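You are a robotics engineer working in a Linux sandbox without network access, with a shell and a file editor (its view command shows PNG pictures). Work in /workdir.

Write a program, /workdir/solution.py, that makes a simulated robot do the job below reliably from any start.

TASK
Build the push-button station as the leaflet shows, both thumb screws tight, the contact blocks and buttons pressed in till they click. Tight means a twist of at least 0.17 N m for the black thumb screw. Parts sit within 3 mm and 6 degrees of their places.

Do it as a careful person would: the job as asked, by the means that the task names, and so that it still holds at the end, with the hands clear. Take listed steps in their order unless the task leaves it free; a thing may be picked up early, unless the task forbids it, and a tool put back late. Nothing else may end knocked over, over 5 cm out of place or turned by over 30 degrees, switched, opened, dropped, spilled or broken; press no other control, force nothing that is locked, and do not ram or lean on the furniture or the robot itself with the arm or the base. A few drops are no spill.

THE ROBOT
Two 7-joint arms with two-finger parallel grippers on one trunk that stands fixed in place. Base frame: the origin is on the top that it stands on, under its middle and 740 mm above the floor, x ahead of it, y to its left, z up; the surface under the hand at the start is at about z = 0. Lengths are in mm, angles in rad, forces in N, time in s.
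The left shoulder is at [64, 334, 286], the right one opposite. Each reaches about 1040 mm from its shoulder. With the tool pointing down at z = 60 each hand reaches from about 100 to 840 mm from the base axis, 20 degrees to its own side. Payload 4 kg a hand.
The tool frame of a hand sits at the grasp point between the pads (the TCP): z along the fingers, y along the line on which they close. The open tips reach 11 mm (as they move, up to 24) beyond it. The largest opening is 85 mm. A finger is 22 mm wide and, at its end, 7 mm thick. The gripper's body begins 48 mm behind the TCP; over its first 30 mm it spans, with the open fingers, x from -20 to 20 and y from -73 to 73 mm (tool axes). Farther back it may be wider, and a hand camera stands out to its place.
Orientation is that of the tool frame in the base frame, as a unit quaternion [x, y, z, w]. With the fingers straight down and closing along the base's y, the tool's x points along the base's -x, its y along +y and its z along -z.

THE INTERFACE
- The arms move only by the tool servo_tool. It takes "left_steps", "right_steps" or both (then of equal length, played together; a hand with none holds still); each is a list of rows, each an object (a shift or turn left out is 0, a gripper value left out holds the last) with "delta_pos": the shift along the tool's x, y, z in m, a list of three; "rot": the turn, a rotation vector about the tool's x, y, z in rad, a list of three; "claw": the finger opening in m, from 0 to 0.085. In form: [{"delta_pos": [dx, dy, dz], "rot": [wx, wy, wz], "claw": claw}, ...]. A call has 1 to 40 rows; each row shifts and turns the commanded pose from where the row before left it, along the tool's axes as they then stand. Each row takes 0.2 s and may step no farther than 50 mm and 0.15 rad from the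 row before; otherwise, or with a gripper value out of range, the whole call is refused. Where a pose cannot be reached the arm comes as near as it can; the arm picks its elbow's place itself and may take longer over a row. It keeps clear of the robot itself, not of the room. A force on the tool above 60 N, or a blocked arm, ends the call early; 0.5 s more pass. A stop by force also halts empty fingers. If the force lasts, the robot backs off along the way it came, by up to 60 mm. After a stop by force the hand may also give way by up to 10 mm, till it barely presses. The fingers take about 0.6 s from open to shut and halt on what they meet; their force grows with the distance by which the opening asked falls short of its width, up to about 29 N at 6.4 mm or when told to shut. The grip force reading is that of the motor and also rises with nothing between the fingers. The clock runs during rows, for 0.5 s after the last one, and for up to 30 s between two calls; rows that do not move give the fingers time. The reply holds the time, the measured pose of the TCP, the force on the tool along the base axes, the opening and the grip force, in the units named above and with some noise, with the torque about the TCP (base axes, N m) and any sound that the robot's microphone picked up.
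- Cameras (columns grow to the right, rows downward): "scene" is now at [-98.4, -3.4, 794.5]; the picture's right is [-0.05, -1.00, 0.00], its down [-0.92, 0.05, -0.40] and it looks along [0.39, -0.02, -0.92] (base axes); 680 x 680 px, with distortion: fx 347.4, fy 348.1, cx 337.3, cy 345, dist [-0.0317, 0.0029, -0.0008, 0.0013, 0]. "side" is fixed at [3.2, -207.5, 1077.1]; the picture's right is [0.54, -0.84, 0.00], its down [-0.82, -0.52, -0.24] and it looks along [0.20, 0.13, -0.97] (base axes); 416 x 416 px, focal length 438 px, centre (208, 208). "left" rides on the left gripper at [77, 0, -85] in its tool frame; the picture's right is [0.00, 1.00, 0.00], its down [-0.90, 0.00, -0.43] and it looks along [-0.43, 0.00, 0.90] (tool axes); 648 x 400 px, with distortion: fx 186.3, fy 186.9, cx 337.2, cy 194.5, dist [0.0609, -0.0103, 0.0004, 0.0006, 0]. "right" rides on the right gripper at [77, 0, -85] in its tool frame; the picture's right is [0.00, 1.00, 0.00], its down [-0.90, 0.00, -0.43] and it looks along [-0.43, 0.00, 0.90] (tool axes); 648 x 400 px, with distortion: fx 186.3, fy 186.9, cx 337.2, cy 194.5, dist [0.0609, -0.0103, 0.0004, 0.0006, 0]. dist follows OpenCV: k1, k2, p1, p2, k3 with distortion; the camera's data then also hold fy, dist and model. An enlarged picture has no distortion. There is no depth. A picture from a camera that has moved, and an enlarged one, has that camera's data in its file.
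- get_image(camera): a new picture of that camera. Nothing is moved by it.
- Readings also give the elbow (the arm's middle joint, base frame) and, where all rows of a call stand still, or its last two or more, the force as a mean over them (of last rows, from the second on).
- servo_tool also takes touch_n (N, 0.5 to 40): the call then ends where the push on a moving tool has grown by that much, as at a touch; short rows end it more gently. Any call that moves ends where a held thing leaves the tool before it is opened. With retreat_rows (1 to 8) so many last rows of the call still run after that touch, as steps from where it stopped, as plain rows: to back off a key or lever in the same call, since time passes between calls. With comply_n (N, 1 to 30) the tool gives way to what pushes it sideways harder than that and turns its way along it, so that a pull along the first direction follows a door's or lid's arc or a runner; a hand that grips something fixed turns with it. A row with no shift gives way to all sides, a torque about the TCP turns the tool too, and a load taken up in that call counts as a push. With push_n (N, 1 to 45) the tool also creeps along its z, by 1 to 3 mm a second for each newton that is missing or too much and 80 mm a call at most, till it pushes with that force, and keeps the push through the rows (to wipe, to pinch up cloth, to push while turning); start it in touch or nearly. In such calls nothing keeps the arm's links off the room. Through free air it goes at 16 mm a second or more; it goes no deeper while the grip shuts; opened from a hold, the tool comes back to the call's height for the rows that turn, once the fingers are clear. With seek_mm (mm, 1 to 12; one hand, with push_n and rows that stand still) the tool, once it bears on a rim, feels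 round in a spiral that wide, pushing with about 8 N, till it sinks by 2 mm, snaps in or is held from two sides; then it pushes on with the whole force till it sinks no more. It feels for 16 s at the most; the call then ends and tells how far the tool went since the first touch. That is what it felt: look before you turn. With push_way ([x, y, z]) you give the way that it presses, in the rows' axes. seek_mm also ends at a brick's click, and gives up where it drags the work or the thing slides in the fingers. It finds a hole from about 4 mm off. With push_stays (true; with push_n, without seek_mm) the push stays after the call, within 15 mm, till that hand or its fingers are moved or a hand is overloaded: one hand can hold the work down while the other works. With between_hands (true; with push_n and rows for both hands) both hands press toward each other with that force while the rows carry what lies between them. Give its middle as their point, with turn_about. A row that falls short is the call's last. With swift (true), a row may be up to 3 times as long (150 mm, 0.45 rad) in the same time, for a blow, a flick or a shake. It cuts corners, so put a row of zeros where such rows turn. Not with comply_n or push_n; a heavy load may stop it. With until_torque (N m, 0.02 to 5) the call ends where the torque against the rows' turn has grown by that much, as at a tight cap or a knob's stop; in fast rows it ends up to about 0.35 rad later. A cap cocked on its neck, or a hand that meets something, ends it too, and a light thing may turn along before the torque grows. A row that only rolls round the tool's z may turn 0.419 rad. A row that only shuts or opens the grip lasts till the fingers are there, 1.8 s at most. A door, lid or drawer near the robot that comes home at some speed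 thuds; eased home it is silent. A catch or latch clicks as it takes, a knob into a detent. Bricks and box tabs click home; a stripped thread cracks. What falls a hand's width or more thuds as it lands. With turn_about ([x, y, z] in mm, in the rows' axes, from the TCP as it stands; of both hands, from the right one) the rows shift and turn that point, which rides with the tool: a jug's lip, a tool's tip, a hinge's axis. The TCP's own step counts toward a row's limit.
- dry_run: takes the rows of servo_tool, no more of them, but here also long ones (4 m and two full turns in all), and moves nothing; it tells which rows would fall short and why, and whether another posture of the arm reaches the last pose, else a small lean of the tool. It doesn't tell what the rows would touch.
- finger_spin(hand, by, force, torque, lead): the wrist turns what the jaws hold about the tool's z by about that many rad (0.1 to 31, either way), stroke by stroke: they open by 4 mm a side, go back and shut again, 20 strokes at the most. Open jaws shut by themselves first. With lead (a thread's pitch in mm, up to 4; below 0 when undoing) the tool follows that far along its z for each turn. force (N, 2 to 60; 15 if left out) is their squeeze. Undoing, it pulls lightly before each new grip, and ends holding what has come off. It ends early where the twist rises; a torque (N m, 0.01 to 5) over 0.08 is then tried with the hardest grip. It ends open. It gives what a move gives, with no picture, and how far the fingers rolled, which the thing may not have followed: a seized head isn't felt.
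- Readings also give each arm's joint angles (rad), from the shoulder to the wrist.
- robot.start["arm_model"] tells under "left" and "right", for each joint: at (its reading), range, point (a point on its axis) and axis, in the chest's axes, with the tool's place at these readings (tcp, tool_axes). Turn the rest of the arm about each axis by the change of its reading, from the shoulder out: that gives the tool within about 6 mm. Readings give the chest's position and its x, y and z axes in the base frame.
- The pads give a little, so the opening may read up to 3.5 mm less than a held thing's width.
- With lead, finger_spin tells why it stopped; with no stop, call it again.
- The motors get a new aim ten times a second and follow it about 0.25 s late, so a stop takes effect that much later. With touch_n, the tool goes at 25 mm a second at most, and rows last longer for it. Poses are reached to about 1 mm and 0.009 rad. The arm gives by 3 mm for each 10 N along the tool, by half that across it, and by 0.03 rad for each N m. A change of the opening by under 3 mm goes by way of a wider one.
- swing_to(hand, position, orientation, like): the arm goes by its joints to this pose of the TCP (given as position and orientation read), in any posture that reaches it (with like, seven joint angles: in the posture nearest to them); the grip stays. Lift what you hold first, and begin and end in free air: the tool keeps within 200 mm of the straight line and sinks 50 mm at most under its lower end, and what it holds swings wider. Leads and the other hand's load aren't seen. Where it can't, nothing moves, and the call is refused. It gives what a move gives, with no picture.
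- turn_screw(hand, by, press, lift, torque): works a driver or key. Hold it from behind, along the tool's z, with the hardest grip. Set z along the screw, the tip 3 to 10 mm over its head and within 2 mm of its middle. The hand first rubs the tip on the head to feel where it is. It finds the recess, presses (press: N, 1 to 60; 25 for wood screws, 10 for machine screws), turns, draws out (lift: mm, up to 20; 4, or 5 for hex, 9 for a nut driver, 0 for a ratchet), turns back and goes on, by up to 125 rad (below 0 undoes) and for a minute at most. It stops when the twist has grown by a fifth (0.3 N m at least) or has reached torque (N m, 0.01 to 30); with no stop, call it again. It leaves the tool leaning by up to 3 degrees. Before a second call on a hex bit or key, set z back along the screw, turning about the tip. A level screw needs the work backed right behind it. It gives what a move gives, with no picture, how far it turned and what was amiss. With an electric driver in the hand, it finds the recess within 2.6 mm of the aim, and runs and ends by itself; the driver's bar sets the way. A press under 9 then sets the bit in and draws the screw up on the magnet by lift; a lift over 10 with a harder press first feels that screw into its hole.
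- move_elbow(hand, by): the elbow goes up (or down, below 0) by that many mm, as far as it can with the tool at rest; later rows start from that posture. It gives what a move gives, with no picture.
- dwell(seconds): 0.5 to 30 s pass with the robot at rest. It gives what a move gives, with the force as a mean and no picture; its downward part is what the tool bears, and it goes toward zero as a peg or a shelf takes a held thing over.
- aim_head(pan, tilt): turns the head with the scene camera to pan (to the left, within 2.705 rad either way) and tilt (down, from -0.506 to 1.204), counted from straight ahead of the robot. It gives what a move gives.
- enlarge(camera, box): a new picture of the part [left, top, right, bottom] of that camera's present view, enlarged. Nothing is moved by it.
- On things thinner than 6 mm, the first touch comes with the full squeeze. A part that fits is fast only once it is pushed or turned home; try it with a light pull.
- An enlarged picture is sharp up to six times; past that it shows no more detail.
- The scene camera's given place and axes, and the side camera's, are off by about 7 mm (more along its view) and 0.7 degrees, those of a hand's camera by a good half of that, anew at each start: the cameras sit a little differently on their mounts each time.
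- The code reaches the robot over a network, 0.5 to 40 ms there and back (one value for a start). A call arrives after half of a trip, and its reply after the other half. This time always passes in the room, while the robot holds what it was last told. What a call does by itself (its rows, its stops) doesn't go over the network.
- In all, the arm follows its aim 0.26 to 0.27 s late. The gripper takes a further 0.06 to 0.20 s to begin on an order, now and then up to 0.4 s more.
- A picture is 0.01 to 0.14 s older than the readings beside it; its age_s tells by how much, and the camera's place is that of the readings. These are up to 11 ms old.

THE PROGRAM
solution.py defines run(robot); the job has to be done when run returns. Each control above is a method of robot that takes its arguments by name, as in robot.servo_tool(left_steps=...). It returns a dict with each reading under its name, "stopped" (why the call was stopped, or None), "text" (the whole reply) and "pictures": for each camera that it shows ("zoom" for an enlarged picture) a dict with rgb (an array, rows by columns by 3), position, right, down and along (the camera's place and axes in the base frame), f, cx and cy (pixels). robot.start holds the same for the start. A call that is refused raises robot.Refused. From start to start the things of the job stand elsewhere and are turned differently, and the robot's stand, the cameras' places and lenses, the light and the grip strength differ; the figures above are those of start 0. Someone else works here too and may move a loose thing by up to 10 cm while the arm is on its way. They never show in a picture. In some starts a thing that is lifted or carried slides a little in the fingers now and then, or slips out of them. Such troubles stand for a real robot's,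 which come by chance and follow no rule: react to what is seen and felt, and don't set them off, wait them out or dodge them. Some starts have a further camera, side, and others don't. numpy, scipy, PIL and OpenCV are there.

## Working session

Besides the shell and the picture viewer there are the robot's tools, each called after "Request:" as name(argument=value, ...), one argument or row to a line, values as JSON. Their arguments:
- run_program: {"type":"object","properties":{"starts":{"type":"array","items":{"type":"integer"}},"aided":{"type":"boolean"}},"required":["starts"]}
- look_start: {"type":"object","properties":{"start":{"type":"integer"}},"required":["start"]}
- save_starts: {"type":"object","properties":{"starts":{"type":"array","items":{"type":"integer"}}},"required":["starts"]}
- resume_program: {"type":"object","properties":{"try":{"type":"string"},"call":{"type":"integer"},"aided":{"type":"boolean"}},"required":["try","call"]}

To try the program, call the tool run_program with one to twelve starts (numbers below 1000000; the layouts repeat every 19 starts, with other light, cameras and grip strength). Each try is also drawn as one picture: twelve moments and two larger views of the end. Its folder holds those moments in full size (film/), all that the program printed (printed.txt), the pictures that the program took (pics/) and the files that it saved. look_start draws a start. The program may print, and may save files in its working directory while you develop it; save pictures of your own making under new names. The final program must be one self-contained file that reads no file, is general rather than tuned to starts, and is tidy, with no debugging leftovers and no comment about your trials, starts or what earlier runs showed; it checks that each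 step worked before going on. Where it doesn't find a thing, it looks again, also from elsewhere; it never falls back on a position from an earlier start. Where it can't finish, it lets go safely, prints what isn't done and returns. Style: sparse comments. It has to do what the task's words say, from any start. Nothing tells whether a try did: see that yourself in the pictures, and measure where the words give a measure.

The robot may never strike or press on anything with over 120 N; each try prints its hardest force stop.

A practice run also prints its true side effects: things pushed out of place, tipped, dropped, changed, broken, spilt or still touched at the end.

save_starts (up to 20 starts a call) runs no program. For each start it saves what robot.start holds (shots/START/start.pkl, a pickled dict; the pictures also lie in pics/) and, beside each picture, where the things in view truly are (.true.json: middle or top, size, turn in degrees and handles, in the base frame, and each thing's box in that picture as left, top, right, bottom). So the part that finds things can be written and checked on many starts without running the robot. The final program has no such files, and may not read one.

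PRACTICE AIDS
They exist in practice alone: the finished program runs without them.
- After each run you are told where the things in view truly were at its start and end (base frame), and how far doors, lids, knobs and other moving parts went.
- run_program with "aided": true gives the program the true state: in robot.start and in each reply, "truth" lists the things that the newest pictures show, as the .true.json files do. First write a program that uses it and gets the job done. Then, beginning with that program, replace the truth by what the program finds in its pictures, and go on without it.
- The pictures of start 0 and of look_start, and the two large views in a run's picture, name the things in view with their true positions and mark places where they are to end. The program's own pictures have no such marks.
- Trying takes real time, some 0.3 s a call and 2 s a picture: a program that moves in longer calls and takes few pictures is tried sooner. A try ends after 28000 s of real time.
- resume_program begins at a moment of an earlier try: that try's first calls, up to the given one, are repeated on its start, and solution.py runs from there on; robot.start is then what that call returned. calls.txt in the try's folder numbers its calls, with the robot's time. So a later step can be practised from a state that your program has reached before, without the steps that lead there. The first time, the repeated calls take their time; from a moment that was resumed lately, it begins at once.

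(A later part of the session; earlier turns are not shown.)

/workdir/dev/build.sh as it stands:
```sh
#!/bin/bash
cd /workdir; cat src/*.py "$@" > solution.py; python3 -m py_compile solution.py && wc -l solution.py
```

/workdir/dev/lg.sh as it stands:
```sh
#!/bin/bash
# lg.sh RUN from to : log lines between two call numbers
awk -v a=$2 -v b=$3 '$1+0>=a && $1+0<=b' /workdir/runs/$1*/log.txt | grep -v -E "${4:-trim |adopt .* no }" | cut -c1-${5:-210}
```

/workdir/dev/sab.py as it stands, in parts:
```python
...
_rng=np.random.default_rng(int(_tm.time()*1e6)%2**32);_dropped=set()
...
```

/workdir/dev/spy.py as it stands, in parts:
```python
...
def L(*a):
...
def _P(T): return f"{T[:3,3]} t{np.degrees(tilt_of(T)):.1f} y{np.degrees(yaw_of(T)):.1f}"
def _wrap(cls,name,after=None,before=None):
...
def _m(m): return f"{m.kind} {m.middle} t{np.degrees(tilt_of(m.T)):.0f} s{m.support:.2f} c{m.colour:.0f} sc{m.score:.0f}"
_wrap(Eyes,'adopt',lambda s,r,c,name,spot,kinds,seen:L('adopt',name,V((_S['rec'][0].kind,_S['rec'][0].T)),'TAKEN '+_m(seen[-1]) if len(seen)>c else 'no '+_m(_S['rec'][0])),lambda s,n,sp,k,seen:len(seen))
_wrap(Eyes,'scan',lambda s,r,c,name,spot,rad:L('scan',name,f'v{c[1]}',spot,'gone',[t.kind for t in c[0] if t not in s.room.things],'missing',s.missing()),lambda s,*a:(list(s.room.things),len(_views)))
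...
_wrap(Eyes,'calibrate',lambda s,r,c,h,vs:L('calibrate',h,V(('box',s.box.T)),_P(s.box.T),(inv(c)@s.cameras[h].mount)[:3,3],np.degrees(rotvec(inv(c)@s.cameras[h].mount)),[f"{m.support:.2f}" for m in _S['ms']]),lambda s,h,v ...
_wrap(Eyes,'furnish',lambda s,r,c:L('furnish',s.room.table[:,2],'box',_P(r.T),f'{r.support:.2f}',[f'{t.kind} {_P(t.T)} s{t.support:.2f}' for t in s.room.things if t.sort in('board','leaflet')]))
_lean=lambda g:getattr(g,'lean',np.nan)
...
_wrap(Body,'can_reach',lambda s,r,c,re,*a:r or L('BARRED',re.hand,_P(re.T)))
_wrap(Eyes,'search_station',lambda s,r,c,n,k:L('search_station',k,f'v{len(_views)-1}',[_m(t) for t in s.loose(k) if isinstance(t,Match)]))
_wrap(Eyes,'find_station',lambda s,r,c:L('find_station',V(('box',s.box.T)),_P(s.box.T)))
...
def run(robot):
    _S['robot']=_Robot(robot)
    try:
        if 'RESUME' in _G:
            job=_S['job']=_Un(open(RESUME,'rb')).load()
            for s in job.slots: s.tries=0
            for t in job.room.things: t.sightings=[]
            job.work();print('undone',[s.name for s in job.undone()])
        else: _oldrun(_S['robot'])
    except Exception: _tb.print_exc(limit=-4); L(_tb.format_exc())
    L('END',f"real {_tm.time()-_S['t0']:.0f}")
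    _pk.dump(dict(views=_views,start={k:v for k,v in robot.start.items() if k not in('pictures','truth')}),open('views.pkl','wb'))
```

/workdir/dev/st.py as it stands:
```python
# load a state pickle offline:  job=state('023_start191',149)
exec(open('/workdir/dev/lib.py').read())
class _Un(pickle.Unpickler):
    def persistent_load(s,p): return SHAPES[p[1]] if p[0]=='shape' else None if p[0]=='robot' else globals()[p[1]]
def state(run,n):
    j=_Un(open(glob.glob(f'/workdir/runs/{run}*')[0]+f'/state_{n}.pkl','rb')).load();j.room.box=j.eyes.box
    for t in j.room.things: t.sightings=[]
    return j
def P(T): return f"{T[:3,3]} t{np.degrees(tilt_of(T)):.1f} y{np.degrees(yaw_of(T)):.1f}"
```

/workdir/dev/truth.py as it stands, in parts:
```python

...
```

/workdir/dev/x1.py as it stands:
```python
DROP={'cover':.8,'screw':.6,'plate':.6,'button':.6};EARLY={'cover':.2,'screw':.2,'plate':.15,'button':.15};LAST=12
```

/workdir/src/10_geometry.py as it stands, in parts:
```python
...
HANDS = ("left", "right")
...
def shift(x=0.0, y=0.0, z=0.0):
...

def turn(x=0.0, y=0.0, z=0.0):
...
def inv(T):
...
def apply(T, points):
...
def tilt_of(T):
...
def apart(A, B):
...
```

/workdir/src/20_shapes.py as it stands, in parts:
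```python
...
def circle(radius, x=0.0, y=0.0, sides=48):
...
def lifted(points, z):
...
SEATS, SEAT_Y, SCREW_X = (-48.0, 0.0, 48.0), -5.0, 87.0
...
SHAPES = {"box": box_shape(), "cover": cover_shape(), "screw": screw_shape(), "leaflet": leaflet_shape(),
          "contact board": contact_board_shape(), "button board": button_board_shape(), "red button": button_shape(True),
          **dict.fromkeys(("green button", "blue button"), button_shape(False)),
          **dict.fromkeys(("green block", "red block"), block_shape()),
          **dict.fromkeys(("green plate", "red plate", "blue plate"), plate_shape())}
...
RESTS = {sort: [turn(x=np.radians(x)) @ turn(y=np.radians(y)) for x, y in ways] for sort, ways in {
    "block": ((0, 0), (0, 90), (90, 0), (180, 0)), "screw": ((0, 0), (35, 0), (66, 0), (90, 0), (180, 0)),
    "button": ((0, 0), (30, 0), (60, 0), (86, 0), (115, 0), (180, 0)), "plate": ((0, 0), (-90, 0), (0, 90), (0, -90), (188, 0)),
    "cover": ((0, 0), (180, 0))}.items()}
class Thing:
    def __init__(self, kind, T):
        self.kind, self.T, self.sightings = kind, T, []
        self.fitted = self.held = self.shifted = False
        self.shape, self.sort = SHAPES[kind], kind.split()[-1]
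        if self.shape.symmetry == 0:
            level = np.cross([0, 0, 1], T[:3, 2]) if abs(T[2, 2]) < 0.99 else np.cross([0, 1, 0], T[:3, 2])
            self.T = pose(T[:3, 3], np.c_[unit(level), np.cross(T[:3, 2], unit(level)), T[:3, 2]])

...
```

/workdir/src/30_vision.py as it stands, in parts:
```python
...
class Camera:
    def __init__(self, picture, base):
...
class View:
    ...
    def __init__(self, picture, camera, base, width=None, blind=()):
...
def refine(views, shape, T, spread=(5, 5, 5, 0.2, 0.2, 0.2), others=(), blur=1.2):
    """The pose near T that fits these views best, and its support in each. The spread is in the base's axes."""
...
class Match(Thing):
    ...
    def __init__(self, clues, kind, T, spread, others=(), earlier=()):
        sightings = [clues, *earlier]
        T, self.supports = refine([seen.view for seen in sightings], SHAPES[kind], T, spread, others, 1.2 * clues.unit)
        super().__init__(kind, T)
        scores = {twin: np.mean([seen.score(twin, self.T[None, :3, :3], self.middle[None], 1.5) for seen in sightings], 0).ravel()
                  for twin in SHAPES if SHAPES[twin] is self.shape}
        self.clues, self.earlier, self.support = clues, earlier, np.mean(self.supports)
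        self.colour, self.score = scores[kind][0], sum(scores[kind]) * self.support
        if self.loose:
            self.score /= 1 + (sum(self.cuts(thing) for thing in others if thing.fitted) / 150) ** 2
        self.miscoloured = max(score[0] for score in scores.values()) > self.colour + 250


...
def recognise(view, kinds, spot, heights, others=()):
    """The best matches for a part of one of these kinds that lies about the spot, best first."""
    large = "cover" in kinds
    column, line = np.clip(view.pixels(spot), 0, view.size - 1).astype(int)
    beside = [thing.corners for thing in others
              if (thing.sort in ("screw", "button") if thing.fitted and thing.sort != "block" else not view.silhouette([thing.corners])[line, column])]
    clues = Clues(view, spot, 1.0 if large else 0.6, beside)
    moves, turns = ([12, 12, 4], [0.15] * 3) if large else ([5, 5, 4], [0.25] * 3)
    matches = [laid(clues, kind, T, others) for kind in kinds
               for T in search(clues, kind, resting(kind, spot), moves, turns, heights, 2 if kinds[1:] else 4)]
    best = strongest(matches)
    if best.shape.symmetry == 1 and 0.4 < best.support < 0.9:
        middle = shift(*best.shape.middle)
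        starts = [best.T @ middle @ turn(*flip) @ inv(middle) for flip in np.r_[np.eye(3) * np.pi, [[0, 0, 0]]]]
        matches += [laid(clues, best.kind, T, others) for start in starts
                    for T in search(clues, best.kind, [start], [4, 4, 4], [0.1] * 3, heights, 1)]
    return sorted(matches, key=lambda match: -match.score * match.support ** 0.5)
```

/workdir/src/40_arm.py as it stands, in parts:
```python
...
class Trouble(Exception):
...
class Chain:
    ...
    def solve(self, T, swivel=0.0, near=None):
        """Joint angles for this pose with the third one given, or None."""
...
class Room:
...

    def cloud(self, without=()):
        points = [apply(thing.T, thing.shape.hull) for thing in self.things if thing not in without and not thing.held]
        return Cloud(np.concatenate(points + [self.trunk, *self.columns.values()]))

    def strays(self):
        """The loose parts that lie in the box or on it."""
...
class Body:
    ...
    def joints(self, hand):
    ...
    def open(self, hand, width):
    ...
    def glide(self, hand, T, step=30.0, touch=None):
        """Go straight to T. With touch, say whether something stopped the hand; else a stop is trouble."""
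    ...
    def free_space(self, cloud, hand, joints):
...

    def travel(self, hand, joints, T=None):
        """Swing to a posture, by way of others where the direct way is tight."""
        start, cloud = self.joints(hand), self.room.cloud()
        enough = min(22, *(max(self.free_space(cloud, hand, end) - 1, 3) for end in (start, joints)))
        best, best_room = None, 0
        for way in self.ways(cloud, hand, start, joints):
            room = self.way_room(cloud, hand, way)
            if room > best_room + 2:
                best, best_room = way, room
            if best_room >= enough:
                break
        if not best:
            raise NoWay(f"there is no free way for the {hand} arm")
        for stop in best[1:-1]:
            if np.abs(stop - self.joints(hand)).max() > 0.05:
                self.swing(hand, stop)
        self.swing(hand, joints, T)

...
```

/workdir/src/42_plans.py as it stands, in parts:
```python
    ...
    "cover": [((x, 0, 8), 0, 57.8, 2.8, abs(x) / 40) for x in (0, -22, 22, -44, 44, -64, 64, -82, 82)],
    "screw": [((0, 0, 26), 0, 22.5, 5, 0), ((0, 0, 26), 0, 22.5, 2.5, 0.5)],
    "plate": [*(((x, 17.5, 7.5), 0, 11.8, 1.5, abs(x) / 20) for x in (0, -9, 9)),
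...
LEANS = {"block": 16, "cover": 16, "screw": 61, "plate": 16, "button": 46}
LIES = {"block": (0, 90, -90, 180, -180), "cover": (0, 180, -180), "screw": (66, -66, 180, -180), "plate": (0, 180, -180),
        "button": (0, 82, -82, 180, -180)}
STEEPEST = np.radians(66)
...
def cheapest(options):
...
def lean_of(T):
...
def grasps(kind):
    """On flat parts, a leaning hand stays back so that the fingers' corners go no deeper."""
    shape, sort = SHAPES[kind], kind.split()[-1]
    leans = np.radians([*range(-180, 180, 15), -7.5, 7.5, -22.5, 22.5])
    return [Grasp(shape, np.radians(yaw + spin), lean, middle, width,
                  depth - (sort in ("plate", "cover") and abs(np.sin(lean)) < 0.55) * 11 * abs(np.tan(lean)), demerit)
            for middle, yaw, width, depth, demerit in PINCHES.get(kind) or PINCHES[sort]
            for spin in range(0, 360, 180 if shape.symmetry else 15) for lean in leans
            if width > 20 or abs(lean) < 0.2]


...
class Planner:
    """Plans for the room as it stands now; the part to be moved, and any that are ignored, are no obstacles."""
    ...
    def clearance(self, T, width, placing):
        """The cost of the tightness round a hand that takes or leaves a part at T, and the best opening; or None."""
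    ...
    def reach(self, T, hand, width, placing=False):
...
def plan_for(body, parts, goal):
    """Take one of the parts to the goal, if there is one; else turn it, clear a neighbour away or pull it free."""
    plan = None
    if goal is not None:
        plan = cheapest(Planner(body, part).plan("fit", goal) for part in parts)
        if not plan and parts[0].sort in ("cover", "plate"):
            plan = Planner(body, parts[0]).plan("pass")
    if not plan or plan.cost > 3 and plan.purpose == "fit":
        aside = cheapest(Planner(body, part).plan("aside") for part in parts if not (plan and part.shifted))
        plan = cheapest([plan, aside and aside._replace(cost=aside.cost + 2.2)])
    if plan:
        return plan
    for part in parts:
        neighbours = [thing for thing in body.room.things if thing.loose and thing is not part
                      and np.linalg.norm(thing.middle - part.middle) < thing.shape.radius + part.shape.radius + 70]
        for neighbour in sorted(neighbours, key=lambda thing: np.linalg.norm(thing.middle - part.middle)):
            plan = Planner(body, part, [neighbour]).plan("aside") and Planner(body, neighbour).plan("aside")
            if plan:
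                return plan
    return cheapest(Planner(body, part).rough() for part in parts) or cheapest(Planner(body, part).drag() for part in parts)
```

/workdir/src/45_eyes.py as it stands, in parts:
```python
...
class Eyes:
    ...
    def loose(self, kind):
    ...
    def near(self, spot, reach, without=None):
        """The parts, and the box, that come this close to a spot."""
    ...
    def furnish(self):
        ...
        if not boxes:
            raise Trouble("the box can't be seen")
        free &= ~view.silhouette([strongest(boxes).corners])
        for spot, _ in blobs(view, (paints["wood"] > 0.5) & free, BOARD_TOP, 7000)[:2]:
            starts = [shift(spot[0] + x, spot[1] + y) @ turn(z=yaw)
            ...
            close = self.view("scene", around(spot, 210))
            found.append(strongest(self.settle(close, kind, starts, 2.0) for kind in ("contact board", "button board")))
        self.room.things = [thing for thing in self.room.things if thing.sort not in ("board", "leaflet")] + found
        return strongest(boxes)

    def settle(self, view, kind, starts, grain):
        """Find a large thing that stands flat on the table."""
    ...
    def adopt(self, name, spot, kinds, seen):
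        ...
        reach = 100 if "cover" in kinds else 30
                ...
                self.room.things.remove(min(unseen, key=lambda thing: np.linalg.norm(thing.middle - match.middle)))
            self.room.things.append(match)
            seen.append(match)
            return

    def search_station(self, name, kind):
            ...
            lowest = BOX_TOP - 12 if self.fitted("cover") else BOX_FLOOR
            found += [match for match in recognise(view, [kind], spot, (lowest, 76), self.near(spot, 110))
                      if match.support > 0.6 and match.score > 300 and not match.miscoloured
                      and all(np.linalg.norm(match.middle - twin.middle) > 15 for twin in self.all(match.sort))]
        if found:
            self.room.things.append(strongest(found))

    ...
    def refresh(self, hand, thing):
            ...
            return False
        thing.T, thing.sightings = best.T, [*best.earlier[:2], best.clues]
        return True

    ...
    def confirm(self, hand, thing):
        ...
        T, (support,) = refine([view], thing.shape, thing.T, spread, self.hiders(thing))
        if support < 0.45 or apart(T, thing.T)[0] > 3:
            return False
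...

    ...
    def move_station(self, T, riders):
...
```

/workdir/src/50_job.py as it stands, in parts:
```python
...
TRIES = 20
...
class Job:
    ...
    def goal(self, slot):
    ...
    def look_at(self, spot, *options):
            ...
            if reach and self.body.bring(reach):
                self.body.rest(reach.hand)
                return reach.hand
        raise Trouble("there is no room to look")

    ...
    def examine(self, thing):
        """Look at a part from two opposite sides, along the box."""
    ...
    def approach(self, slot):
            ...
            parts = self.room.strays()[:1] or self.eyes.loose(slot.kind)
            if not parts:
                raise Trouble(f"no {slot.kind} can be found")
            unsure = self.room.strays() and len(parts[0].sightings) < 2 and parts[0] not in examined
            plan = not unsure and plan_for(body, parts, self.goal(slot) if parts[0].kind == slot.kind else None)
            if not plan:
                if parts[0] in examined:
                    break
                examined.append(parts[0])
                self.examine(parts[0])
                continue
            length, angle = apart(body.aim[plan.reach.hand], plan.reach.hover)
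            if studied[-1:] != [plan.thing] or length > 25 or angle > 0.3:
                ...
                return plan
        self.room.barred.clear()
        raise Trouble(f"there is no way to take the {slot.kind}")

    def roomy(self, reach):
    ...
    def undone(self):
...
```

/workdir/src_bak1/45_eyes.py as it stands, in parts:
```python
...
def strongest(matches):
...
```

```bash
cd /workdir; grep -l -E "find_station|doesn't stand" runs/0[12]*/log.txt; grep -h -o -E "TROUBLE [a-z' ]+" runs/02[0-5]*/log.txt | sort | uniq -c | sort -rn | head -20; ls runs | tail -50 | tr '\n' ' '; head -c 1500 dev/t5.py
```

```text
runs/024_start198/log.txt
runs/024_start200/log.txt
     17 TROUBLE there is no place to put the cover down
      8 TROUBLE the right hand fell short
      7 TROUBLE the right arm can't get there
      7 TROUBLE no cover can be found
      4 TROUBLE the left hand was stopped
      2 TROUBLE the box doesn't stand as it did
      1 TROUBLE the right camera's views of the box don't agree 
      1 TROUBLE the red button doesn't lie as it did
      1 TROUBLE the red block doesn't lie as it did
      1 TROUBLE the left arm was stopped
      1 TROUBLE the green button sits strangely in the fingers
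      1 TROUBLE the green block doesn't lie as it did
      1 TROUBLE the fingers missed the screw
      1 TROUBLE the fingers missed the red plate
      1 TROUBLE the fingers missed the green plate
      1 TROUBLE the fingers met something before the red plate
      1 TROUBLE the blue button doesn't lie as it did 
014_start227 015_start0 016_start2 016_start6 017_start2 017_start6 018_start2 019_start2 020_start190 020_start191 020_start192 020_start193 020_start194 020_start195 021_start190 022_start191 022_start194 023_start191 023_start194 024_start196 024_start197 024_start198 024_start199 024_start200 024_start201 024_start202 025_start203 025_start204 025_start205 025_start206 025_start207 025_start208 025_start209 026_start196 026_start197 026_start198 026_start200 026_start202 026_start207 027_start196 027_start197 027_start198 027_start200 027_start202 027_start207 028_start198 028_start203 028_start204 028_start208 028_start209 exec(open('/workdir/dev/st.py').read())
job=state('025_start207',138);b=job.body;B=inv(job.eyes.box.T)
th=b.room.strays()[0]
for dx in (0,8,15,25):
    T0=th.T;th.T=job.eyes.box.T@shift(dx)@B@T0
    t=time.time();p=plan_for(b,[th],job.goal(job.slots[0]))
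    print(dx,time.time()-t,p and (p.purpose,p.cost,p.reach.hand,P(B@p.reach.T@DOWN),apply(B,p.thing.middle),p.grasp and (p.grasp.width,p.reach.opening),p.move is not None and B[:3,:3]@p.move[:3,3]))
    th.T=T0
```

```bash
cd /workdir; for r in 024_start198 024_start200; do n=$(grep "doesn't stand" runs/$r/log.txt | awk '{print $1}'); dev/lg.sh $r $((n-6)) $((n+18)) 'trim |adopt .* no |scan ' 170; echo; done
```

```text
 269    362 in_hand v72 True change [-0.2  0.   0.3] [ 0.  -0.3  0.3] vs nominal [0.1 0.  0.6] [ 0.  -0.3  0.3] ['0.85/8817', '0.86/8784'] w 57.9
 269    362 == deliver  cover
 273    365 in_hand v73 True change [ 0.   0.  -0.1] [ 0.1 -0.  -0.1] vs nominal [0.1 0.1 0.6] [ 0.1 -0.3  0.2] ['0.89/8801', '0.89/8781'] w 57.9
 274    365 station v74 False [ 0.   -0.43  0.35  0.    0.    0.  ] [0.5]
 274    365 TROUBLE the box doesn't stand as it did
 274    365 == recover
 276    368 == lay_aside 
 283    378 touch left 6.5 [430.6 187.7   0.5] t0.2 y64.6 F [ 0.2  0.4 -2.2]
 288    382 refresh v77 True cover [550.2 399.4   5.7] t0 s0.94 c9835 sc15039 moved [ 0.5 -0.2 -0.5]
 289    384 == hunt 

 268    382 in_hand v81 True change [-0.2  0.1 -0.1] [ 0.1 -0.1 -0.2] vs nominal [-0.   0.1 -0.3] [ 0.1 -0.2 -0.2] ['0.95/953', '0.95/996'] w 22.1
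 268    382 == deliver  right green block
 272    389 in_hand v82 True change [ 0.2  0.  -0.1] [-0.   0.3  0. ] vs nominal [ 0.2  0.2 -0.4] [ 0.   0.1 -0.2] ['0.94/988', '0.93/1026'] w 22.1
 273    389 station v83 False [-0.27  0.54 -0.22  0.    0.    0.  ] [0.5799999833106995]
 273    389 TROUBLE the box doesn't stand as it did
 273    389 == recover
 275    391 == lay_aside 
 281    401 touch left 6.5 [-234.1  -27.1   10.4] t0.2 y89.5 F [-1.  -0.2  0.8]
 286    405 refresh v86 True green block [275.7 174.5  26.7] t0 s0.98 c752 sc1668 moved [-0.   0.3 -0.4]
 287    405 refresh v87 True cover [408.1 172.3  14.9] t2 s0.76 c7439 sc9528 moved [-2.4  0.1  1.5]
 288    408 == hunt 
```

```bash
cd /workdir; python3 - <<'E'
def sub(p,a,b):
    s=open(p).read();assert s.count(a)==1,(p,a,s.count(a));open(p,'w').write(s.replace(a,b))
sub('src/20_shapes.py','self.kind, self.T, self.sightings = kind, T, []','self.kind, self.T, self.sightings, self.support = kind, T, [], 1.0')
sub('src/30_vision.py','''        T, self.supports = refine([seen.view for seen in sightings], SHAPES[kind], T, spread, others, 1.2 * clues.unit)
        super().__init__(kind, T)
''','''        T, self.supports = refine([seen.view for seen in sightings], SHAPES[kind], T, spread, others, 1.2 * clues.unit)
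        super().__init__(kind, T)
''')
sub('src/30_vision.py','''        starts = [best.T @ middle @ turn(*flip) @ inv(middle) for flip in np.r_[np.eye(3) * np.pi, [[0, 0, 0]]]]
''','''        starts = [best.T @ shift(x) @ middle @ turn(*flip) @ inv(middle)
                  for flip in np.r_[np.eye(3) * np.pi, [[0, 0, 0]]] for x in (SEATS if best.sort == "cover" else [0])]
''')
sub('src/45_eyes.py','''        thing.T, thing.sightings = best.T, [*best.earlier[:2], best.clues]
''','''        thing.T, thing.support, thing.sightings = best.T, best.support, [*best.earlier[:2], best.clues]
''')
sub('src/45_eyes.py','if support < 0.45 or apart(T, thing.T)[0] > 3:','if support < max(0.45, 0.65 * thing.support) or apart(T, thing.T)[0] > 3:')
sub('src/45_eyes.py','''            found += [match for match in recognise(view, [kind], spot, (lowest, 76), self.near(spot, 110))
                      if match.support > 0.6 and match.score > 300 and not match.miscoloured
''','''            found += [match for match in recognise(view, [kind], spot, (lowest, 76), self.near(spot, 110))
                      if match.support > 0.6 and match.score > 250 and not match.miscoloured
''')
sub('src/50_job.py','''                self.body.rest(reach.hand)
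                return reach.hand''','''                self.body.open(reach.hand, reach.opening)
                return reach.hand''')
sub('src/50_job.py','''            if not parts:
                raise Trouble(f"no {slot.kind} can be found")
            unsure = self.room.strays() and len(parts[0].sightings) < 2 and parts[0] not in examined
''','''            if not parts:
                slot.tries += TRIES // 3
                raise Trouble(f"no {slot.kind} can be found")
            doubtful = [part for part in parts if part not in examined and
                        (part in studied and part.support < 0.65 or self.room.strays() and len(part.sightings) < 2)]
''')
sub('src/50_job.py','''            plan = not unsure and plan_for(body, parts, self.goal(slot) if parts[0].kind == slot.kind else None)
            if not plan:
                if parts[0] in examined:
                    break
                examined.append(parts[0])
                self.examine(parts[0])
                continue
''','''            plan = not doubtful and plan_for(body, parts, self.goal(slot) if parts[0].kind == slot.kind else None)
            if not plan:
                part = (doubtful or parts)[0]
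                if part in examined:
                    self.room.things.remove(part)
                    break
                examined.append(part)
                self.examine(part)
                continue
''')
sub('src/50_job.py','''        self.room.barred.clear()
        raise''','''        self.room.barred.clear()
        slot.tries += TRIES // 10
        raise''')
sub('src/42_plans.py','''((0, 0, 26), 0, 22.5, 2.5, 0.5)],''','''((0, 0, 26), 0, 22.5, 2.5, 0.5), ((0, 0, 7), 0, 4.6, 5, 1)],''')
sub('src/42_plans.py','''            if width > 20 or abs(lean) < 0.2]''','''            if width > 20 or (abs(lean) > 2 if sort == "screw" else abs(lean) < 0.2)]''')
sub('src/42_plans.py','"screw": (66, -66, 180, -180)','"screw": (66, -66, 90, -90, 180, -180)')
sub('src/42_plans.py','''        if not plan and parts[0].sort in ("cover", "plate"):
            plan = Planner(body, parts[0]).plan("pass")
''','''        plan = plan or cheapest(Planner(body, part).plan("pass") for part in parts if part.sort in ("cover", "plate") or part.T[2, 2] < -0.7)
''')
sub('src/40_arm.py','''    def travel(self, hand, joints, T=None):
        """Swing to a posture, by way of others where the direct way is tight."""
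        start, cloud = self.joints(hand), self.room.cloud()
''','''    def get_free(self, cloud, hand):
        """Feel the way out of a spot in which the hand or its load seems to touch something."""
        def room(offset):
            stops = (self.chains[hand].solve(shift(*offset * part) @ self.aim[hand], near=self.joints(hand)) for part in (0.5, 1))
            return sum(-np.inf if stop is None else self.free_space(cloud, hand, stop) for stop in stops)

        offset = max([np.array([0, 0, 60]), *lifted(circle(50, sides=8), 35)], key=room)
        self.glide(hand, shift(*offset) @ self.aim[hand], touch=5)

    def travel(self, hand, joints, T=None):
        """Swing to a posture, by way of others where the direct way is tight."""
        cloud = self.room.cloud()
        if self.free_space(cloud, hand, self.joints(hand)) < 2:
            self.get_free(cloud, hand)
        start = self.joints(hand)
''')
E
cat > dev/t17.py <<'E'
# plans for every sort in every rest, on the open table and at given spots
exec(open('/workdir/dev/st.py').read())
job=state('028_start204',371);b=job.body
th=[t for t in b.room.things if t.sort=='screw' and t.loose]
print([(P(t.T),t.middle) for t in th])
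def show(p): return p and f"{p.purpose} {p.reach.hand} cost {p.cost:.1f} w{p.grasp.width if p.grasp else 0:.1f} lean {np.degrees(getattr(p.grasp,'lean',np.nan)):.0f} slant {np.degrees(lean_of(p.reach.T)):.0f}"
slot=job.undone()[0];t=time.time();print(slot.name,show(plan_for(b,th,job.goal(slot))),time.time()-t)
for t in th: b.room.things.remove(t)
for kind in ('screw','green button','red button','green plate','green block'):
    slot=[s for s in job.slots if s.kind==kind and (not s.done or s.sort=='block')][0]
    old=[t for t in b.room.things if t.kind==kind and t.loose or kind=='green block' and t.fitted]
    for t in old: b.room.things.remove(t)
    for rest in RESTS[kind.split()[-1]]:
        T=shift(480,-330)@turn(z=.7)@rest@shift(*-SHAPES[kind].middle);T[2,3]-=apply(T,SHAPES[kind].corners)[:,2].min()
        x=Thing(kind,T);b.room.things.append(x);t=time.time()
        print(kind,round(np.degrees(tilt_of(T))),show(plan_for(b,[x],job.goal(slot))),f'{time.time()-t:.1f}s');b.room.things.remove(x)
    b.room.things+=old
E
python3 dev/t17.py; python3 dev/t10.py 028_start209 cover 93 101
```

```text
[('[127.56 356.89  32.03] t180.0 y41.8', array([127.56, 356.89,  16.03]))]
right screw None 7.644469738006592
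screw 0 fit right cost 0.7 w22.5 lean 0 slant 0 0.5s
screw 35 fit right cost 1.3 w22.5 lean 0 slant 35 0.3s
screw 66 fit right cost 4.0 w22.5 lean 30 slant 36 1.5s
screw 90 fit right cost 5.8 w22.5 lean 60 slant 30 1.7s
screw 180 pass right cost 6.1 w4.6 lean -180 slant 0 26.3s
green button 0 fit right cost 0.7 w30.0 lean 0 slant 0 1.1s
green button 30 fit right cost 1.2 w30.0 lean 0 slant 30 0.5s
green button 60 fit right cost 3.0 w30.0 lean 22 slant 37 1.3s
green button 86 aside right cost 4.9 w30.0 lean 60 slant 26 3.1s
green button 115 aside right cost 8.9 w30.0 lean 105 slant 10 0.7s
green button 180 pass right cost 5.1 w30.0 lean -180 slant 0 13.0s
red button 0 fit right cost 0.7 w34.8 lean 0 slant 0 1.2s
red button 30 fit right cost 1.2 w34.8 lean 0 slant 30 0.7s
red button 60 fit right cost 3.0 w34.8 lean 22 slant 37 0.6s
red button 86 aside right cost 4.9 w34.8 lean 60 slant 26 2.0s
red button 115 aside right cost 8.9 w34.8 lean 105 slant 10 0.7s
red button 180 pass right cost 4.8 w30.0 lean -180 slant 0 2.0s
green plate 0 fit right cost 0.7 w11.8 lean 0 slant 0 0.2s
green plate 90 pass right cost 9.4 w35.8 lean -120 slant 30 2.7s
green plate 90 pass right cost 10.9 w46.8 lean -120 slant 30 2.8s
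green plate 90 pass right cost 10.8 w46.8 lean -120 slant 30 2.4s
green plate 172 pass right cost 6.4 w35.8 lean -180 slant 8 1.3s
green block 0 fit right cost 1.5 w21.9 lean 0 slant 0 0.3s
green block 90 aside right cost 5.7 w33.9 lean 60 slant 30 2.1s
green block 90 aside right cost 5.0 w21.9 lean 60 slant 30 1.4s
green block 180 pass right cost 5.3 w21.9 lean -180 slant 0 1.4s
028_start209 | 93:[106 -70  37]t19 s0.92 n1 | 101:[104 -70  37]t20 s0.93 n1
```

```bash
cd /workdir; cat > dev/t18.py <<'E'
exec(open('/workdir/dev/st.py').read())
job=state('028_start204',371);b=job.body
th=[t for t in b.room.things if t.sort=='screw' and t.loose][0]
print(b.chains['left'].points[:2],b.room.table, [(t.kind,t.middle) for t in b.room.things if np.linalg.norm(t.middle-th.middle)<250])
pl=Planner(b,th);import collections;C=collections.Counter()
for g in grasps('screw'):
    T=th.T@g.T
    if lean_of(T)>STEEPEST or not g.fits: continue
    r=pl.clearance(T,g.width,False)
    if not r: C[(g.width,round(np.degrees(lean_of(T))),'tight')]+=1;continue
    print(g.width,round(np.degrees(lean_of(T))),T[:3,2],T[:3,0],r,[bool(pl.reach(T,h,g.width)) for h in HANDS],[b.chains[h].solve(T) is not None for h in HANDS])
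print(C)
E
python3 dev/t18.py | cut -c1-200 | head -40
```

```text
[[ 60.1  330.   157.5 ]
 [ 60.1  335.31 285.8 ]] [[  1.    -0.   731.75]
 [ -0.    -1.   628.49]
 [ -1.     0.    65.11]
 [  0.     1.   704.12]] [('contact board', array([329.28, 291.12,  12.5 ])), ('screw', array([127.56, 356.89,  16.03]))]
Counter({(22.5, 15, 'tight'): 96, (22.5, 30, 'tight'): 96, (22.5, 45, 'tight'): 96, (22.5, 60, 'tight'): 96, (22.5, 0, 'tight'): 48, (4.6, 15, 'tight'): 48, (4.6, 0, 'tight'): 24})
```

```bash
cd /workdir; sed -i 's/((0, 0, 7), 0, 4.6, 5, 1)\],/((0, 0, 7), 0, 4.6, 5, 1), ((0, 0, 4), 0, 4.6, 2, 1.5)],/' src/42_plans.py; python3 dev/t18.py | cut -c1-200 | tail -22
```

```text
4.6 45 [-0.35 -0.61 -0.71] [ 0.35  0.61 -0.71] (0.0, 26.6) [True, False] [True, False]
4.6 30 [-0.25 -0.43 -0.87] [ 0.43  0.75 -0.5 ] (np.float64(0.2747752643104727), 18.6) [False, False] [False, False]
4.6 45 [-0.5  -0.5  -0.71] [ 0.5   0.5  -0.71] (0.0, 26.6) [True, False] [True, False]
4.6 30 [-0.35 -0.35 -0.87] [ 0.61  0.61 -0.5 ] (0.0, 26.6) [False, False] [False, False]
4.6 45 [-0.61 -0.35 -0.71] [ 0.61  0.35 -0.71] (0.0, 26.6) [True, False] [True, False]
4.6 30 [-0.43 -0.25 -0.87] [ 0.75  0.43 -0.5 ] (0.0, 26.6) [False, False] [False, False]
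4.6 45 [-0.68 -0.18 -0.71] [ 0.68  0.18 -0.71] (np.float64(0.03442670616178001), 26.6) [True, False] [True, False]
4.6 30 [-0.48 -0.13 -0.87] [ 0.84  0.22 -0.5 ] (0.0, 26.6) [False, False] [False, False]
4.6 45 [-0.71 -0.   -0.71] [ 0.71 -0.   -0.71] (np.float64(0.04266915972473333), 26.6) [True, False] [True, False]
4.6 30 [-0.5  -0.   -0.87] [ 0.87 -0.   -0.5 ] (0.0, 26.6) [False, False] [False, False]
4.6 45 [-0.68  0.18 -0.71] [ 0.68 -0.18 -0.71] (0.0, 26.6) [True, True] [True, True]
4.6 30 [-0.48  0.13 -0.87] [ 0.84 -0.22 -0.5 ] (np.float64(0.22855339936396193), 26.6) [False, True] [False, True]
4.6 45 [-0.61  0.35 -0.71] [ 0.61 -0.35 -0.71] (0.0, 18.6) [True, True] [True, True]
4.6 30 [-0.43  0.25 -0.87] [ 0.75 -0.43 -0.5 ] (np.float64(1.5521212423042186), 13.6) [False, True] [False, True]
4.6 45 [-0.5   0.5  -0.71] [ 0.5  -0.5  -0.71] (np.float64(2.3667493803621054), 13.6) [True, True] [True, True]
4.6 45 [-0.   -0.71 -0.71] [ 0.   -0.71  0.71] (np.float64(2.7334793816737664), 10.6) [True, False] [False, False]
4.6 45 [-0.18 -0.68 -0.71] [-0.18 -0.68  0.71] (np.float64(0.7648178411787959), 18.6) [True, False] [False, False]
4.6 45 [-0.35 -0.61 -0.71] [-0.35 -0.61  0.71] (np.float64(0.14728731222051025), 26.6) [True, False] [False, False]
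4.6 45 [-0.5  -0.5  -0.71] [-0.5  -0.5   0.71] (0.0, 26.6) [True, False] [False, False]
4.6 45 [-0.61 -0.35 -0.71] [-0.61 -0.35  0.71] (0.0, 26.6) [True, False] [False, False]
4.6 45 [-0.68 -0.18 -0.71] [-0.68 -0.18  0.71] (0.0, 26.6) [True, False] [False, False]
Counter({(22.5, 15, 'tight'): 96, (22.5, 30, 'tight'): 96, (22.5, 45, 'tight'): 96, (22.5, 60, 'tight'): 96, (4.6, 15, 'tight'): 96, (22.5, 0, 'tight'): 48, (4.6, 0, 'tight'): 48, (4.6, 30, 'tight'): 
```

```bash
cd /workdir; sed -n '1,3p;369,374p' runs/028_start204/calls.txt | cut -c1-150; dev/lg.sh 028_start204 366 374; sed -i 's/for t in job.room.things: t.sightings=\[\]/for t in job.room.things: t.sightings=[];t.support=getattr(t,"support",1.0)/' dev/spy.py; echo "RESUME='/workdir/runs/028_start204/state_371.pkl'" > dev/x2.py; dev/build.sh dev/spy.py dev/x2.py
```

```text
1 1.6 s servo_tool
2 2.9 s servo_tool
3 11.6 s swing_to
369 744.6 s servo_tool
370 744.6 s enlarge
371 757.8 s swing_to
372 762.9 s swing_to
373 763.6 s servo_tool
374 763.6 s enlarge
 366    736 scan scene v103 [320.   0.   0.] gone [] missing []
 367    736 scan scene v104 [320. 330.   0.] gone [] missing []
 368    736 scan scene v105 [ 320. -330.    0.] gone [] missing []
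 368    736 == review
 371    745 station v106 wide True [0.09 0.32 0.21] [1.0, 0.96] [1.0, 0.96]
 371    745 == begin right screw try 2
 371    745 PLAN None 4.4s
 371    745 == examine 
2508 solution.py
```

Request:
resume_program(
  try="028_start204",
  call=370,
)

```text
start 204: the program ran to its end; ended at 1446 s after 376 calls; force stops 0; side effects: none; picture: runs/029_start204/film.png
truly, at the start (base frame, mm): station box middle [243.0, 41.0, 25.0], turned 80.0 degrees; station cover middle [381.0, 206.0, 17.0], turned -95.0 degrees; green legend plate middle [266.0, -210.0, 22.0], turned -90.0 degrees; red legend plate middle [266.0, -278.0, 22.0], turned -90.0 degrees; blue legend plate middle [266.0, -142.0, 22.0], turned -90.0 degrees; green contact block middle [328.0, 471.0, 17.0], turned 123.0 degrees; red contact block middle [399.0, 373.0, 27.0], turned 38.0 degrees; green contact block middle [171.0, 279.0, 17.0], turned -156.0 degrees; black thumb screw middle [201.0, 338.0, 16.0], turned 0.0 degrees; black thumb screw middle [249.0, 342.0, 26.0], turned -173.0 degrees; green push button middle [195.0, -120.0, 17.0], turned 135.0 degrees; red push button middle [245.0, -367.0, 25.0], turned -46.0 degrees; blue push button middle [182.0, -231.0, 17.0], turned 128.0 degrees; button station leaflet middle [556.0, 96.0, 133.0], turned -93.0 degrees; contact board middle [329.0, 290.0, 13.0], turned -90.0 degrees; button board middle [319.0, -210.0, 16.0], turned -90.0 degrees
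truly, at the end (base frame, mm): station box middle [240.0, 45.0, 25.0], turned 77.0 degrees; station cover middle [240.0, 45.0, 53.0], turned 77.0 degrees; green legend plate middle [228.0, -1.0, 63.0], turned 77.0 degrees; red legend plate middle [239.0, 46.0, 63.0], turned 77.0 degrees; blue legend plate middle [250.0, 92.0, 63.0], turned 77.0 degrees; green contact block middle [234.0, -3.0, 25.0], turned 77.0 degrees; red contact block middle [244.0, 44.0, 25.0], turned 77.0 degrees; green contact block middle [255.0, 91.0, 25.0], turned -103.0 degrees; black thumb screw middle [259.0, 130.0, 60.0], turned -105.0 degrees; black thumb screw middle [220.0, -39.0, 60.0], turned 146.0 degrees; green push button middle [234.0, -3.0, 60.0], turned 137.0 degrees; red push button middle [245.0, 44.0, 68.0], turned -45.0 degrees; blue push button middle [256.0, 91.0, 60.0], turned 129.0 degrees
undone []
```

```bash
cd /workdir; dev/lg.sh 029_start204 0 135 'trim |adopt .* no |scan ' 190 | head -50
```

```text
   0    745 == begin right screw try 1
   0    745 PLAN screw right cost 9.6/0.2 w4.6+22 lean 150 slant 30 pass at [127.6 356.9  16. ] 9.2s
   5    770 adopt right v1 TAKEN screw [194.9 358.2   9.7] t88 s0.87 c244 sc531
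   6    770 refresh v2 True screw [195.3 358.   10.4] t89 s0.88 c318 sc635 moved [ 0.4 -0.2  0.7] t89 n1
   6    770 PLAN screw right cost 7.4/0.0 w22.5+14 lean -90 slant 1 aside at [195.3 358.   10.4] 0.5s
  10    778 refresh v4 True screw [195.6 357.5  11.4] t90 s0.83 c250 sc510 moved [ 0.3 -0.3  0.8] t89 n2
  10    778 PLAN screw right cost 7.0/0.0 w22.5+22 lean -90 slant 1 aside at [195.6 357.6  11.2] 0.6s
  11    778 == take 
  15    782 confirm v5 True s0.86 moved [-0.4  0.2 -0.3]
  27    795 in_hand v6 True change [-0.7  0.   0.2] [-0.   0.3  0.1] vs nominal [-0.9  0.   0.1] [-0.   0.2  0.1] ['0.83/494', '0.87/521'] w 22.7
  27    795 == lay_aside 
  28    795 REFUSED swing_to it found no way there; nothing moved
  35    811 touch left 5.9 [202.1 -56.7  12. ] t66.1 y10.7 F [-0.3 -0.2  0.9]
  40    815 refresh v9 True screw [348.8 224.3  18.5] t64 s0.82 c198 sc458 moved [-1.1 -1.4 -0.2] t64 n1
  40    815 == end right screw part False done False real 446 cpu 20 peak 179 MB
  40    815 == begin right screw try 2
  40    815 PLAN screw right cost 3.5/0.3 w22.5+9 lean -45 slant 19 fit at [349.  224.3  18.3] 0.8s
  44    821 refresh v11 True screw [349.2 224.3  21.6] t63 s0.86 c91 sc447 moved [-0.2  0.   0.2] t64 n2
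  44    821 PLAN screw right cost 3.0/0.3 w22.5+9 lean -45 slant 19 fit at [348.9 224.3  18.5] 0.7s
  45    821 == take 
  49    826 confirm v12 True s0.82 moved [-0.2 -0.4  0.5]
  57    835 in_hand v13 True change [-0.2  0.2  0.4] [-0.   0.5  0. ] vs nominal [-0.2  0.2 -0.1] [-0.   0.6  0. ] ['0.90/406', '0.75/388'] w 22.9
  57    835 == deliver  right screw
  61    850 in_hand v14 True change [-0.2 -0.1  0.3] [-0.1 -0.   0.1] vs nominal [-0.4  0.1  0.2] [-0.1  0.6  0.1] ['0.89/466', '0.89/466'] w 22.9
  62    850 station v15 near True [ 4.64  1.29 -0.65] [0.5, 0.77] [0.5, 0.77]
  67    854 in_hand v16 True change [-0.2 -0.   0.2] [-0.1 -0.1  0.1] vs nominal [-0.5  0.1  0.3] [-0.2  0.5  0.2] ['0.87/443', '0.87/459'] w 22.9
  68    854 station v17 near True [ 2.11  1.16 -0.78] [1.0, 0.93] [1.0, 0.93]
  76    864 push 4  [87.4 -0.1 49.1] t0.5 y120.1 F [0.3 0.6 1.8] w 22.9 
  77    867 push 4  [87.3 -0.  49. ] t0.5 y120.1 F [0.4 1.3 3.9] w 22.9 
  78    869 push 1  [87.3 -0.  49.1] t0.4 y120.0 F [0.8 2.5 1.7] w 22.9 
  82    873 station v18 wide True [-0.43  0.93 -1.05] [0.98, 0.82] [0.98, 0.82]
  83    873 seat v19 screw s0.90 [87.5  0.1 49. ] t0.9 y-0.2
  83    873 == end right screw part True done False real 491 cpu 26 peak 182 MB
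  83    873 == begin right screw try 3
  83    873 == fasten right screw
  88    885 station v20 near True [ 0.15 -0.12  0.36] [1.0, 0.94] [1.0, 0.94]
  96    940 spin 12.0 [87.4 -0.1 94.5] t0.4 y-147.8 j7 1.011 2.529 w 34.4 fingers rolled: 12.008 / strokes: 5
  99    998 spin 12.0 [87.4  0.5 91. ] t0.7 y-115.6 j7 2.534 2.033 w 34.4 fingers rolled: 12.008 / strokes: 5
 102   1056 spin 12.0 [87.3 -0.4 89.4] t0.7 y-83.0 j7 2.056 1.613 w 34.4 fingers rolled: 12.008 / strokes: 5
 104   1081 spin 12.0 [87.6  0.1 90.4] t0.4 y-30.4 j7 1.604 0.92 w 34.4 fingers rolled: 1.955 / strokes: 4 / stopped: the twist at the wrist rose to the torque asked for
 113   1100 spin 12.0 [86.4  0.9 90.8] t0.2 y-37.5 j7 0.913 1.004 w 34.4 fingers rolled: 0.017 / strokes: 2 / stopped: the twist at the wrist rose to the torque asked for
 116   1103 station v21 wide True [ 0.58  0.22 -0.03] [0.9, 0.96] [0.89, 0.97]
 117   1103 seat v22 screw s0.81 [86.9  0.1 44.1] t0.4 y0.1
 117   1103 == end right screw part True done True real 653 cpu 29 peak 182 MB
 117   1103 == begin left green plate try 1
 117   1103 PLAN green plate left cost 1.2/0.0 w11.8+22 lean 0 slant 0 fit at [ 265.7 -210.7   21.7] 0.5s
 121   1110 refresh v24 True green plate [ 265.3 -209.8   21.7] t0 s0.97 c-126 sc1065 moved [-0.4  0.9 -0. ] t0 n1
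 122   1110 refresh v25 True red plate [ 265.5 -277.9   21.7] t0 s0.99 c677 sc1999 moved [ 0.5  0.6 -1.2] t0 n1
 123   1110 refresh v26 True blue plate [ 265.2 -141.5   21.7] t0 s0.96 c788 sc1943 moved [-0.5  0.9 -0. ] t0 n1
 124   1110 refresh v27 True blue button [ 181.8 -231.1   17.2] t0 s0.91 c444 sc1356 moved [ 0.2  0.1 -0. ] t0 n1
```

```bash
cd /workdir; grep -h -o "peak [0-9]* MB" runs/028_start209/log.txt | uniq | tr '\n' ' '; grep -h "== end" runs/028_start209/log.txt | head -2; cat dev/mem.py | head -30; python3 - <<'E'
import resource,time
exec(open('/workdir/dev/lib.py').read())
r=lambda:resource.getrusage(0).ru_maxrss//1024
print('base',r())
for k in ('leaflet','box','contact board','button board','cover','green block','screw','red plate','red button'):
    t=time.time();SHAPES[k].hull;a=r();SHAPES[k].aspects;print(k,a,r(),f'{time.time()-t:.1f}s')
E
```

```text
peak 742 MB   56     96 == end left green block part False done False real 156 cpu 42 peak 742 MB
 102    175 == end left green block part True done True real 205 cpu 51 peak 742 MB
import resource
r=lambda t:print(t,resource.getrusage(0).ru_maxrss//1024)
exec(open('/workdir/dev/st.py').read());r('import')
for k in SHAPES: SHAPES[k].aspects;r(k)
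for k in PARTS: grasps(k)
r('grasps')
job=state('025_start207',138);b=job.body;r('state')
plan_for(b,b.room.strays(),job.goal(job.slots[0]));r('plan')
base 95
leaflet 95 96 0.2s
box 122 122 0.7s
contact board 122 122 0.2s
button board 122 122 0.4s
cover 122 122 0.6s
green block 122 122 0.3s
screw 122 122 0.3s
red plate 122 122 0.2s
red button 122 122 0.6s
```

```bash
cd /workdir; python3 - <<'E'
def sub(p,a,b):
    s=open(p).read();assert s.count(a)==1,(p,a,s.count(a));open(p,'w').write(s.replace(a,b))
sub('src/40_arm.py','''    def cloud(self, without=()):
''','''    def add(self, match):
        self.things.append(Thing(match.kind, match.T))
        return self.things[-1]

    def cloud(self, without=()):
''')
sub('src/45_eyes.py','''        self.room.things = [thing for thing in self.room.things if thing.sort not in ("board", "leaflet")] + found
''','''        self.room.things = [thing for thing in self.room.things if thing.sort not in ("board", "leaflet")]
        for match in found:
            self.room.add(match)
''')
sub('src/45_eyes.py','''            self.room.things.append(match)
            seen.append(match)
''','''            seen.append(self.room.add(match))
''')
sub('src/45_eyes.py','self.room.things.append(strongest(found))','self.room.add(strongest(found))')
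s=open('dev/spy.py').read()
s=s.replace("'TAKEN '+_m(seen[-1]) if","'TAKEN '+_m(_S['added']) if")
s=s.replace("[_m(t) for t in s.loose(k) if isinstance(t,Match)]","[_m(_S['added']) for t in s.loose(k)]")
s=s.replace("_wrap(Eyes,'adopt'","_wrap(Room,'add',lambda s,r,c,m:_S.update(added=m))\n_wrap(Eyes,'adopt'")
s=s.replace(" {_P(t.T)} s{t.support:.2f}' for t in s.room.things"," {_P(t.T)}' for t in s.room.things")
open('dev/spy.py','w').write(s)
E
cat >> dev/sab.py <<'E'
_advance=Job.advance
def _sab3(s,slot):
    if s.ready and slot.name not in _moved and _rng.random()<BELIEF:
        _moved.add(slot.name);c=s.eyes.box.T;d=shift(*_rng.uniform(-45,45,2))@turn(z=_rng.uniform(-.25,.25))
        L('SABOTAGE belief',_P(d));s.eyes.move_station(c@d,[t for t in s.room.things if t.fitted])
    return _advance(s,slot)
_moved=set()
Job.advance=_sab3
E
echo "DROP={'cover':.3,'screw':.5,'plate':.3,'button':.8};EARLY={'cover':.2,'screw':.4,'plate':.15,'button':.4,'block':.2};LAST=12;BELIEF=0" > dev/x1.py; dev/build.sh dev/spy.py dev/x1.py dev/sab.py
```

```text
2550 solution.py
```

Request:
run_program(
  starts=[190,192,195,199,201],
)

```text
start 190: the simulator could not run this start; take another

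start 192: the simulator could not run this start; take another

start 195: the simulator could not run this start; take another

start 199: the simulator could not run this start; take another

start 201: the simulator could not run this start; take another
```

```bash
cd /workdir; df -h /workdir /tmp | cat; free -m; du -sh runs; ps aux --sort=-%mem | head -5 | cut -c1-160; ls runs | tail -7; ls -la runs/030* 2>/dev/null | head
```

```text
Filesystem      Size  Used Avail Use% Mounted on
/dev/vda        252G  5.7G   76G   7% /
/dev/vda        252G  5.7G   76G   7% /
               total        used        free      shared  buff/cache   available
Mem:            3987         362        3402          13         458        3624
Swap:              0           0           0
4.1G	runs
USER       PID %CPU %MEM    VSZ   RSS TTY      STAT START   TIME COMMAND
root         1  0.6  0.3  69384 14668 ?        S<Ll Dec21   3:18 /process_api --firecracker-init --addr 0.0.0.0:2024 --max-ws-buffer-size 32768 --block-local-co
agent     6264  0.0  0.1   7112  4224 ?        R    00:51   0:00 ps aux --sort=-%mem
agent      599  0.0  0.0   6012  3420 ?        Ss   Dec21   0:01 bash /dev/fd/3
028_start209
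029_start204
030_start190
030_start192
030_start195
030_start199
030_start201
runs/030_start190:
total 2024
drwxr-xr-x  4 agent agent   4096 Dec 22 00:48 .
drwxr-xr-x 75 agent agent   4096 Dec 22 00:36 ..
drwxr-xr-x  2 agent agent  20480 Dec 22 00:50 .link
-rw-r--r--  1 agent agent  16329 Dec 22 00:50 log.txt
drwxr-xr-x  2 agent agent  12288 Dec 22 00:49 pics
-rw-r--r--  1 agent agent    121 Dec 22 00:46 printed.txt
-rw-r--r--  1 agent agent 130451 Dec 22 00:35 solution.py
-rw-r--r--  1 agent agent 182620 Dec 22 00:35 state_0.pkl
```

```bash
cd /workdir; for r in runs/030*; do echo $r; tail -n 3 $r/log.txt | cut -c1-170; tail -n 2 $r/printed.txt; ls -la --time-style=full-iso $r/log.txt | awk '{print $7}'; done; grep -h -o "peak [0-9]* MB" runs/030*/log.txt | sort | uniq -c; du -sh runs/030_start190/{.link,pics}; ls runs/030_start190/.link | head -5; ls runs/030_start190/.link | wc -l
```

```text
runs/030_start190
 410    656 push 4  [-87.   -0.7  48.4] t0.4 y-90.2 F [-1.  -0.9  4.2] w 22.9 
 411    704 spin 12.0 [-86.4  -1.   93.6] t2.0 y32.3 j7 1.121 -1.066 w 34.2 fingers rolled: 12.008 / strokes: 5
 413    706 trim 1 from [-1.1  0.2 -0.4] to [ 0.07  0.25 -0.3 ] 0.28deg
120 ['right green block'] _sab3: Trouble('dropped on purpose, early')
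316 ['cover'] _sab3: Trouble('dropped on purpose')
00:50:07.993618293
runs/030_start192
 421    808 trim 8 from [-0.2  0.4 -0.4] to [ 0.44  0.42 -0.25] 0.25deg
 422    833 spin 12.0 [-87.6  -0.1  90.2] t0.5 y-164.5 j7 -2.667 -1.363 w 33.8 fingers rolled: 2.042 / strokes: 3 / stopped: the twist at the wrist rose to the torque ask
 424    835 trim 1 from [ 0.   0.4 -0.5] to [ 0.24 -0.18  0.55] 0.34deg
140 ['right green block'] _sab3: Trouble('the green block sits strangely in the fingers')
341 ['left screw'] _sab3: Trouble('dropped on purpose, early')
00:50:57.765620009
runs/030_start195
 437    832 adopt left v152 no green button [ 364.7 -272.9   36. ] t32 s0.37 c-420 sc-9
 437    832 scan left v151 [ 320. -200.    0.] gone [] missing ['screw']
 442    846 scan left v153 [320. 620.   0.] gone [] missing ['screw']
166 ['middle red block'] _sab3: Trouble('dropped on purpose, early')
313 ['left screw'] _sab3: Trouble('dropped on purpose')
00:51:05.041620259
runs/030_start199
 466    770 == fasten left screw
 470    778 station v144 near True [-0.01  0.01 -0.07] [0.81, 0.53] [0.81, 0.53]
 478    787 trim 6 from [ 0.3  0.1 -0.5] to [ 0.18 -0.05  0.11] 0.35deg
415 [] put_down: Trouble('the right hand fell short')
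419 [] recover: Trouble('the right hand fell short')
00:50:38.105619331
runs/030_start201
 410    773 trim 2 from [-0.4 -0.2  0.6] to [-0.02  0.17  0.54] 0.26deg
 411    789 spin 12.0 [-87.8   0.3  90.8] t0.3 y-156.6 j7 -0.894 -1.922 w 34.7 fingers rolled: 2.129 / strokes: 3 / stopped: the twist at the wrist rose to the torque ask
 413    791 trim 1 from [0.2 0.7 0.3] to [-0.02 -0.13  0.04] 0.32deg
230 ['cover'] _sab3: Trouble('dropped on purpose')
335 ['left screw'] _sab3: Trouble('dropped on purpose')
00:50:55.605619934
      5 peak 296 MB
      1 peak 297 MB
      2 peak 304 MB
      4 peak 305 MB
      1 peak 306 MB
      1 peak 317 MB
      5 peak 318 MB
      1 peak 319 MB
      7 peak 354 MB
      1 peak 367 MB
      6 peak 368 MB
3.3M	runs/030_start190/.link
44M	runs/030_start190/pics
answer0
answer1
answer10
answer100
answer101
830
```

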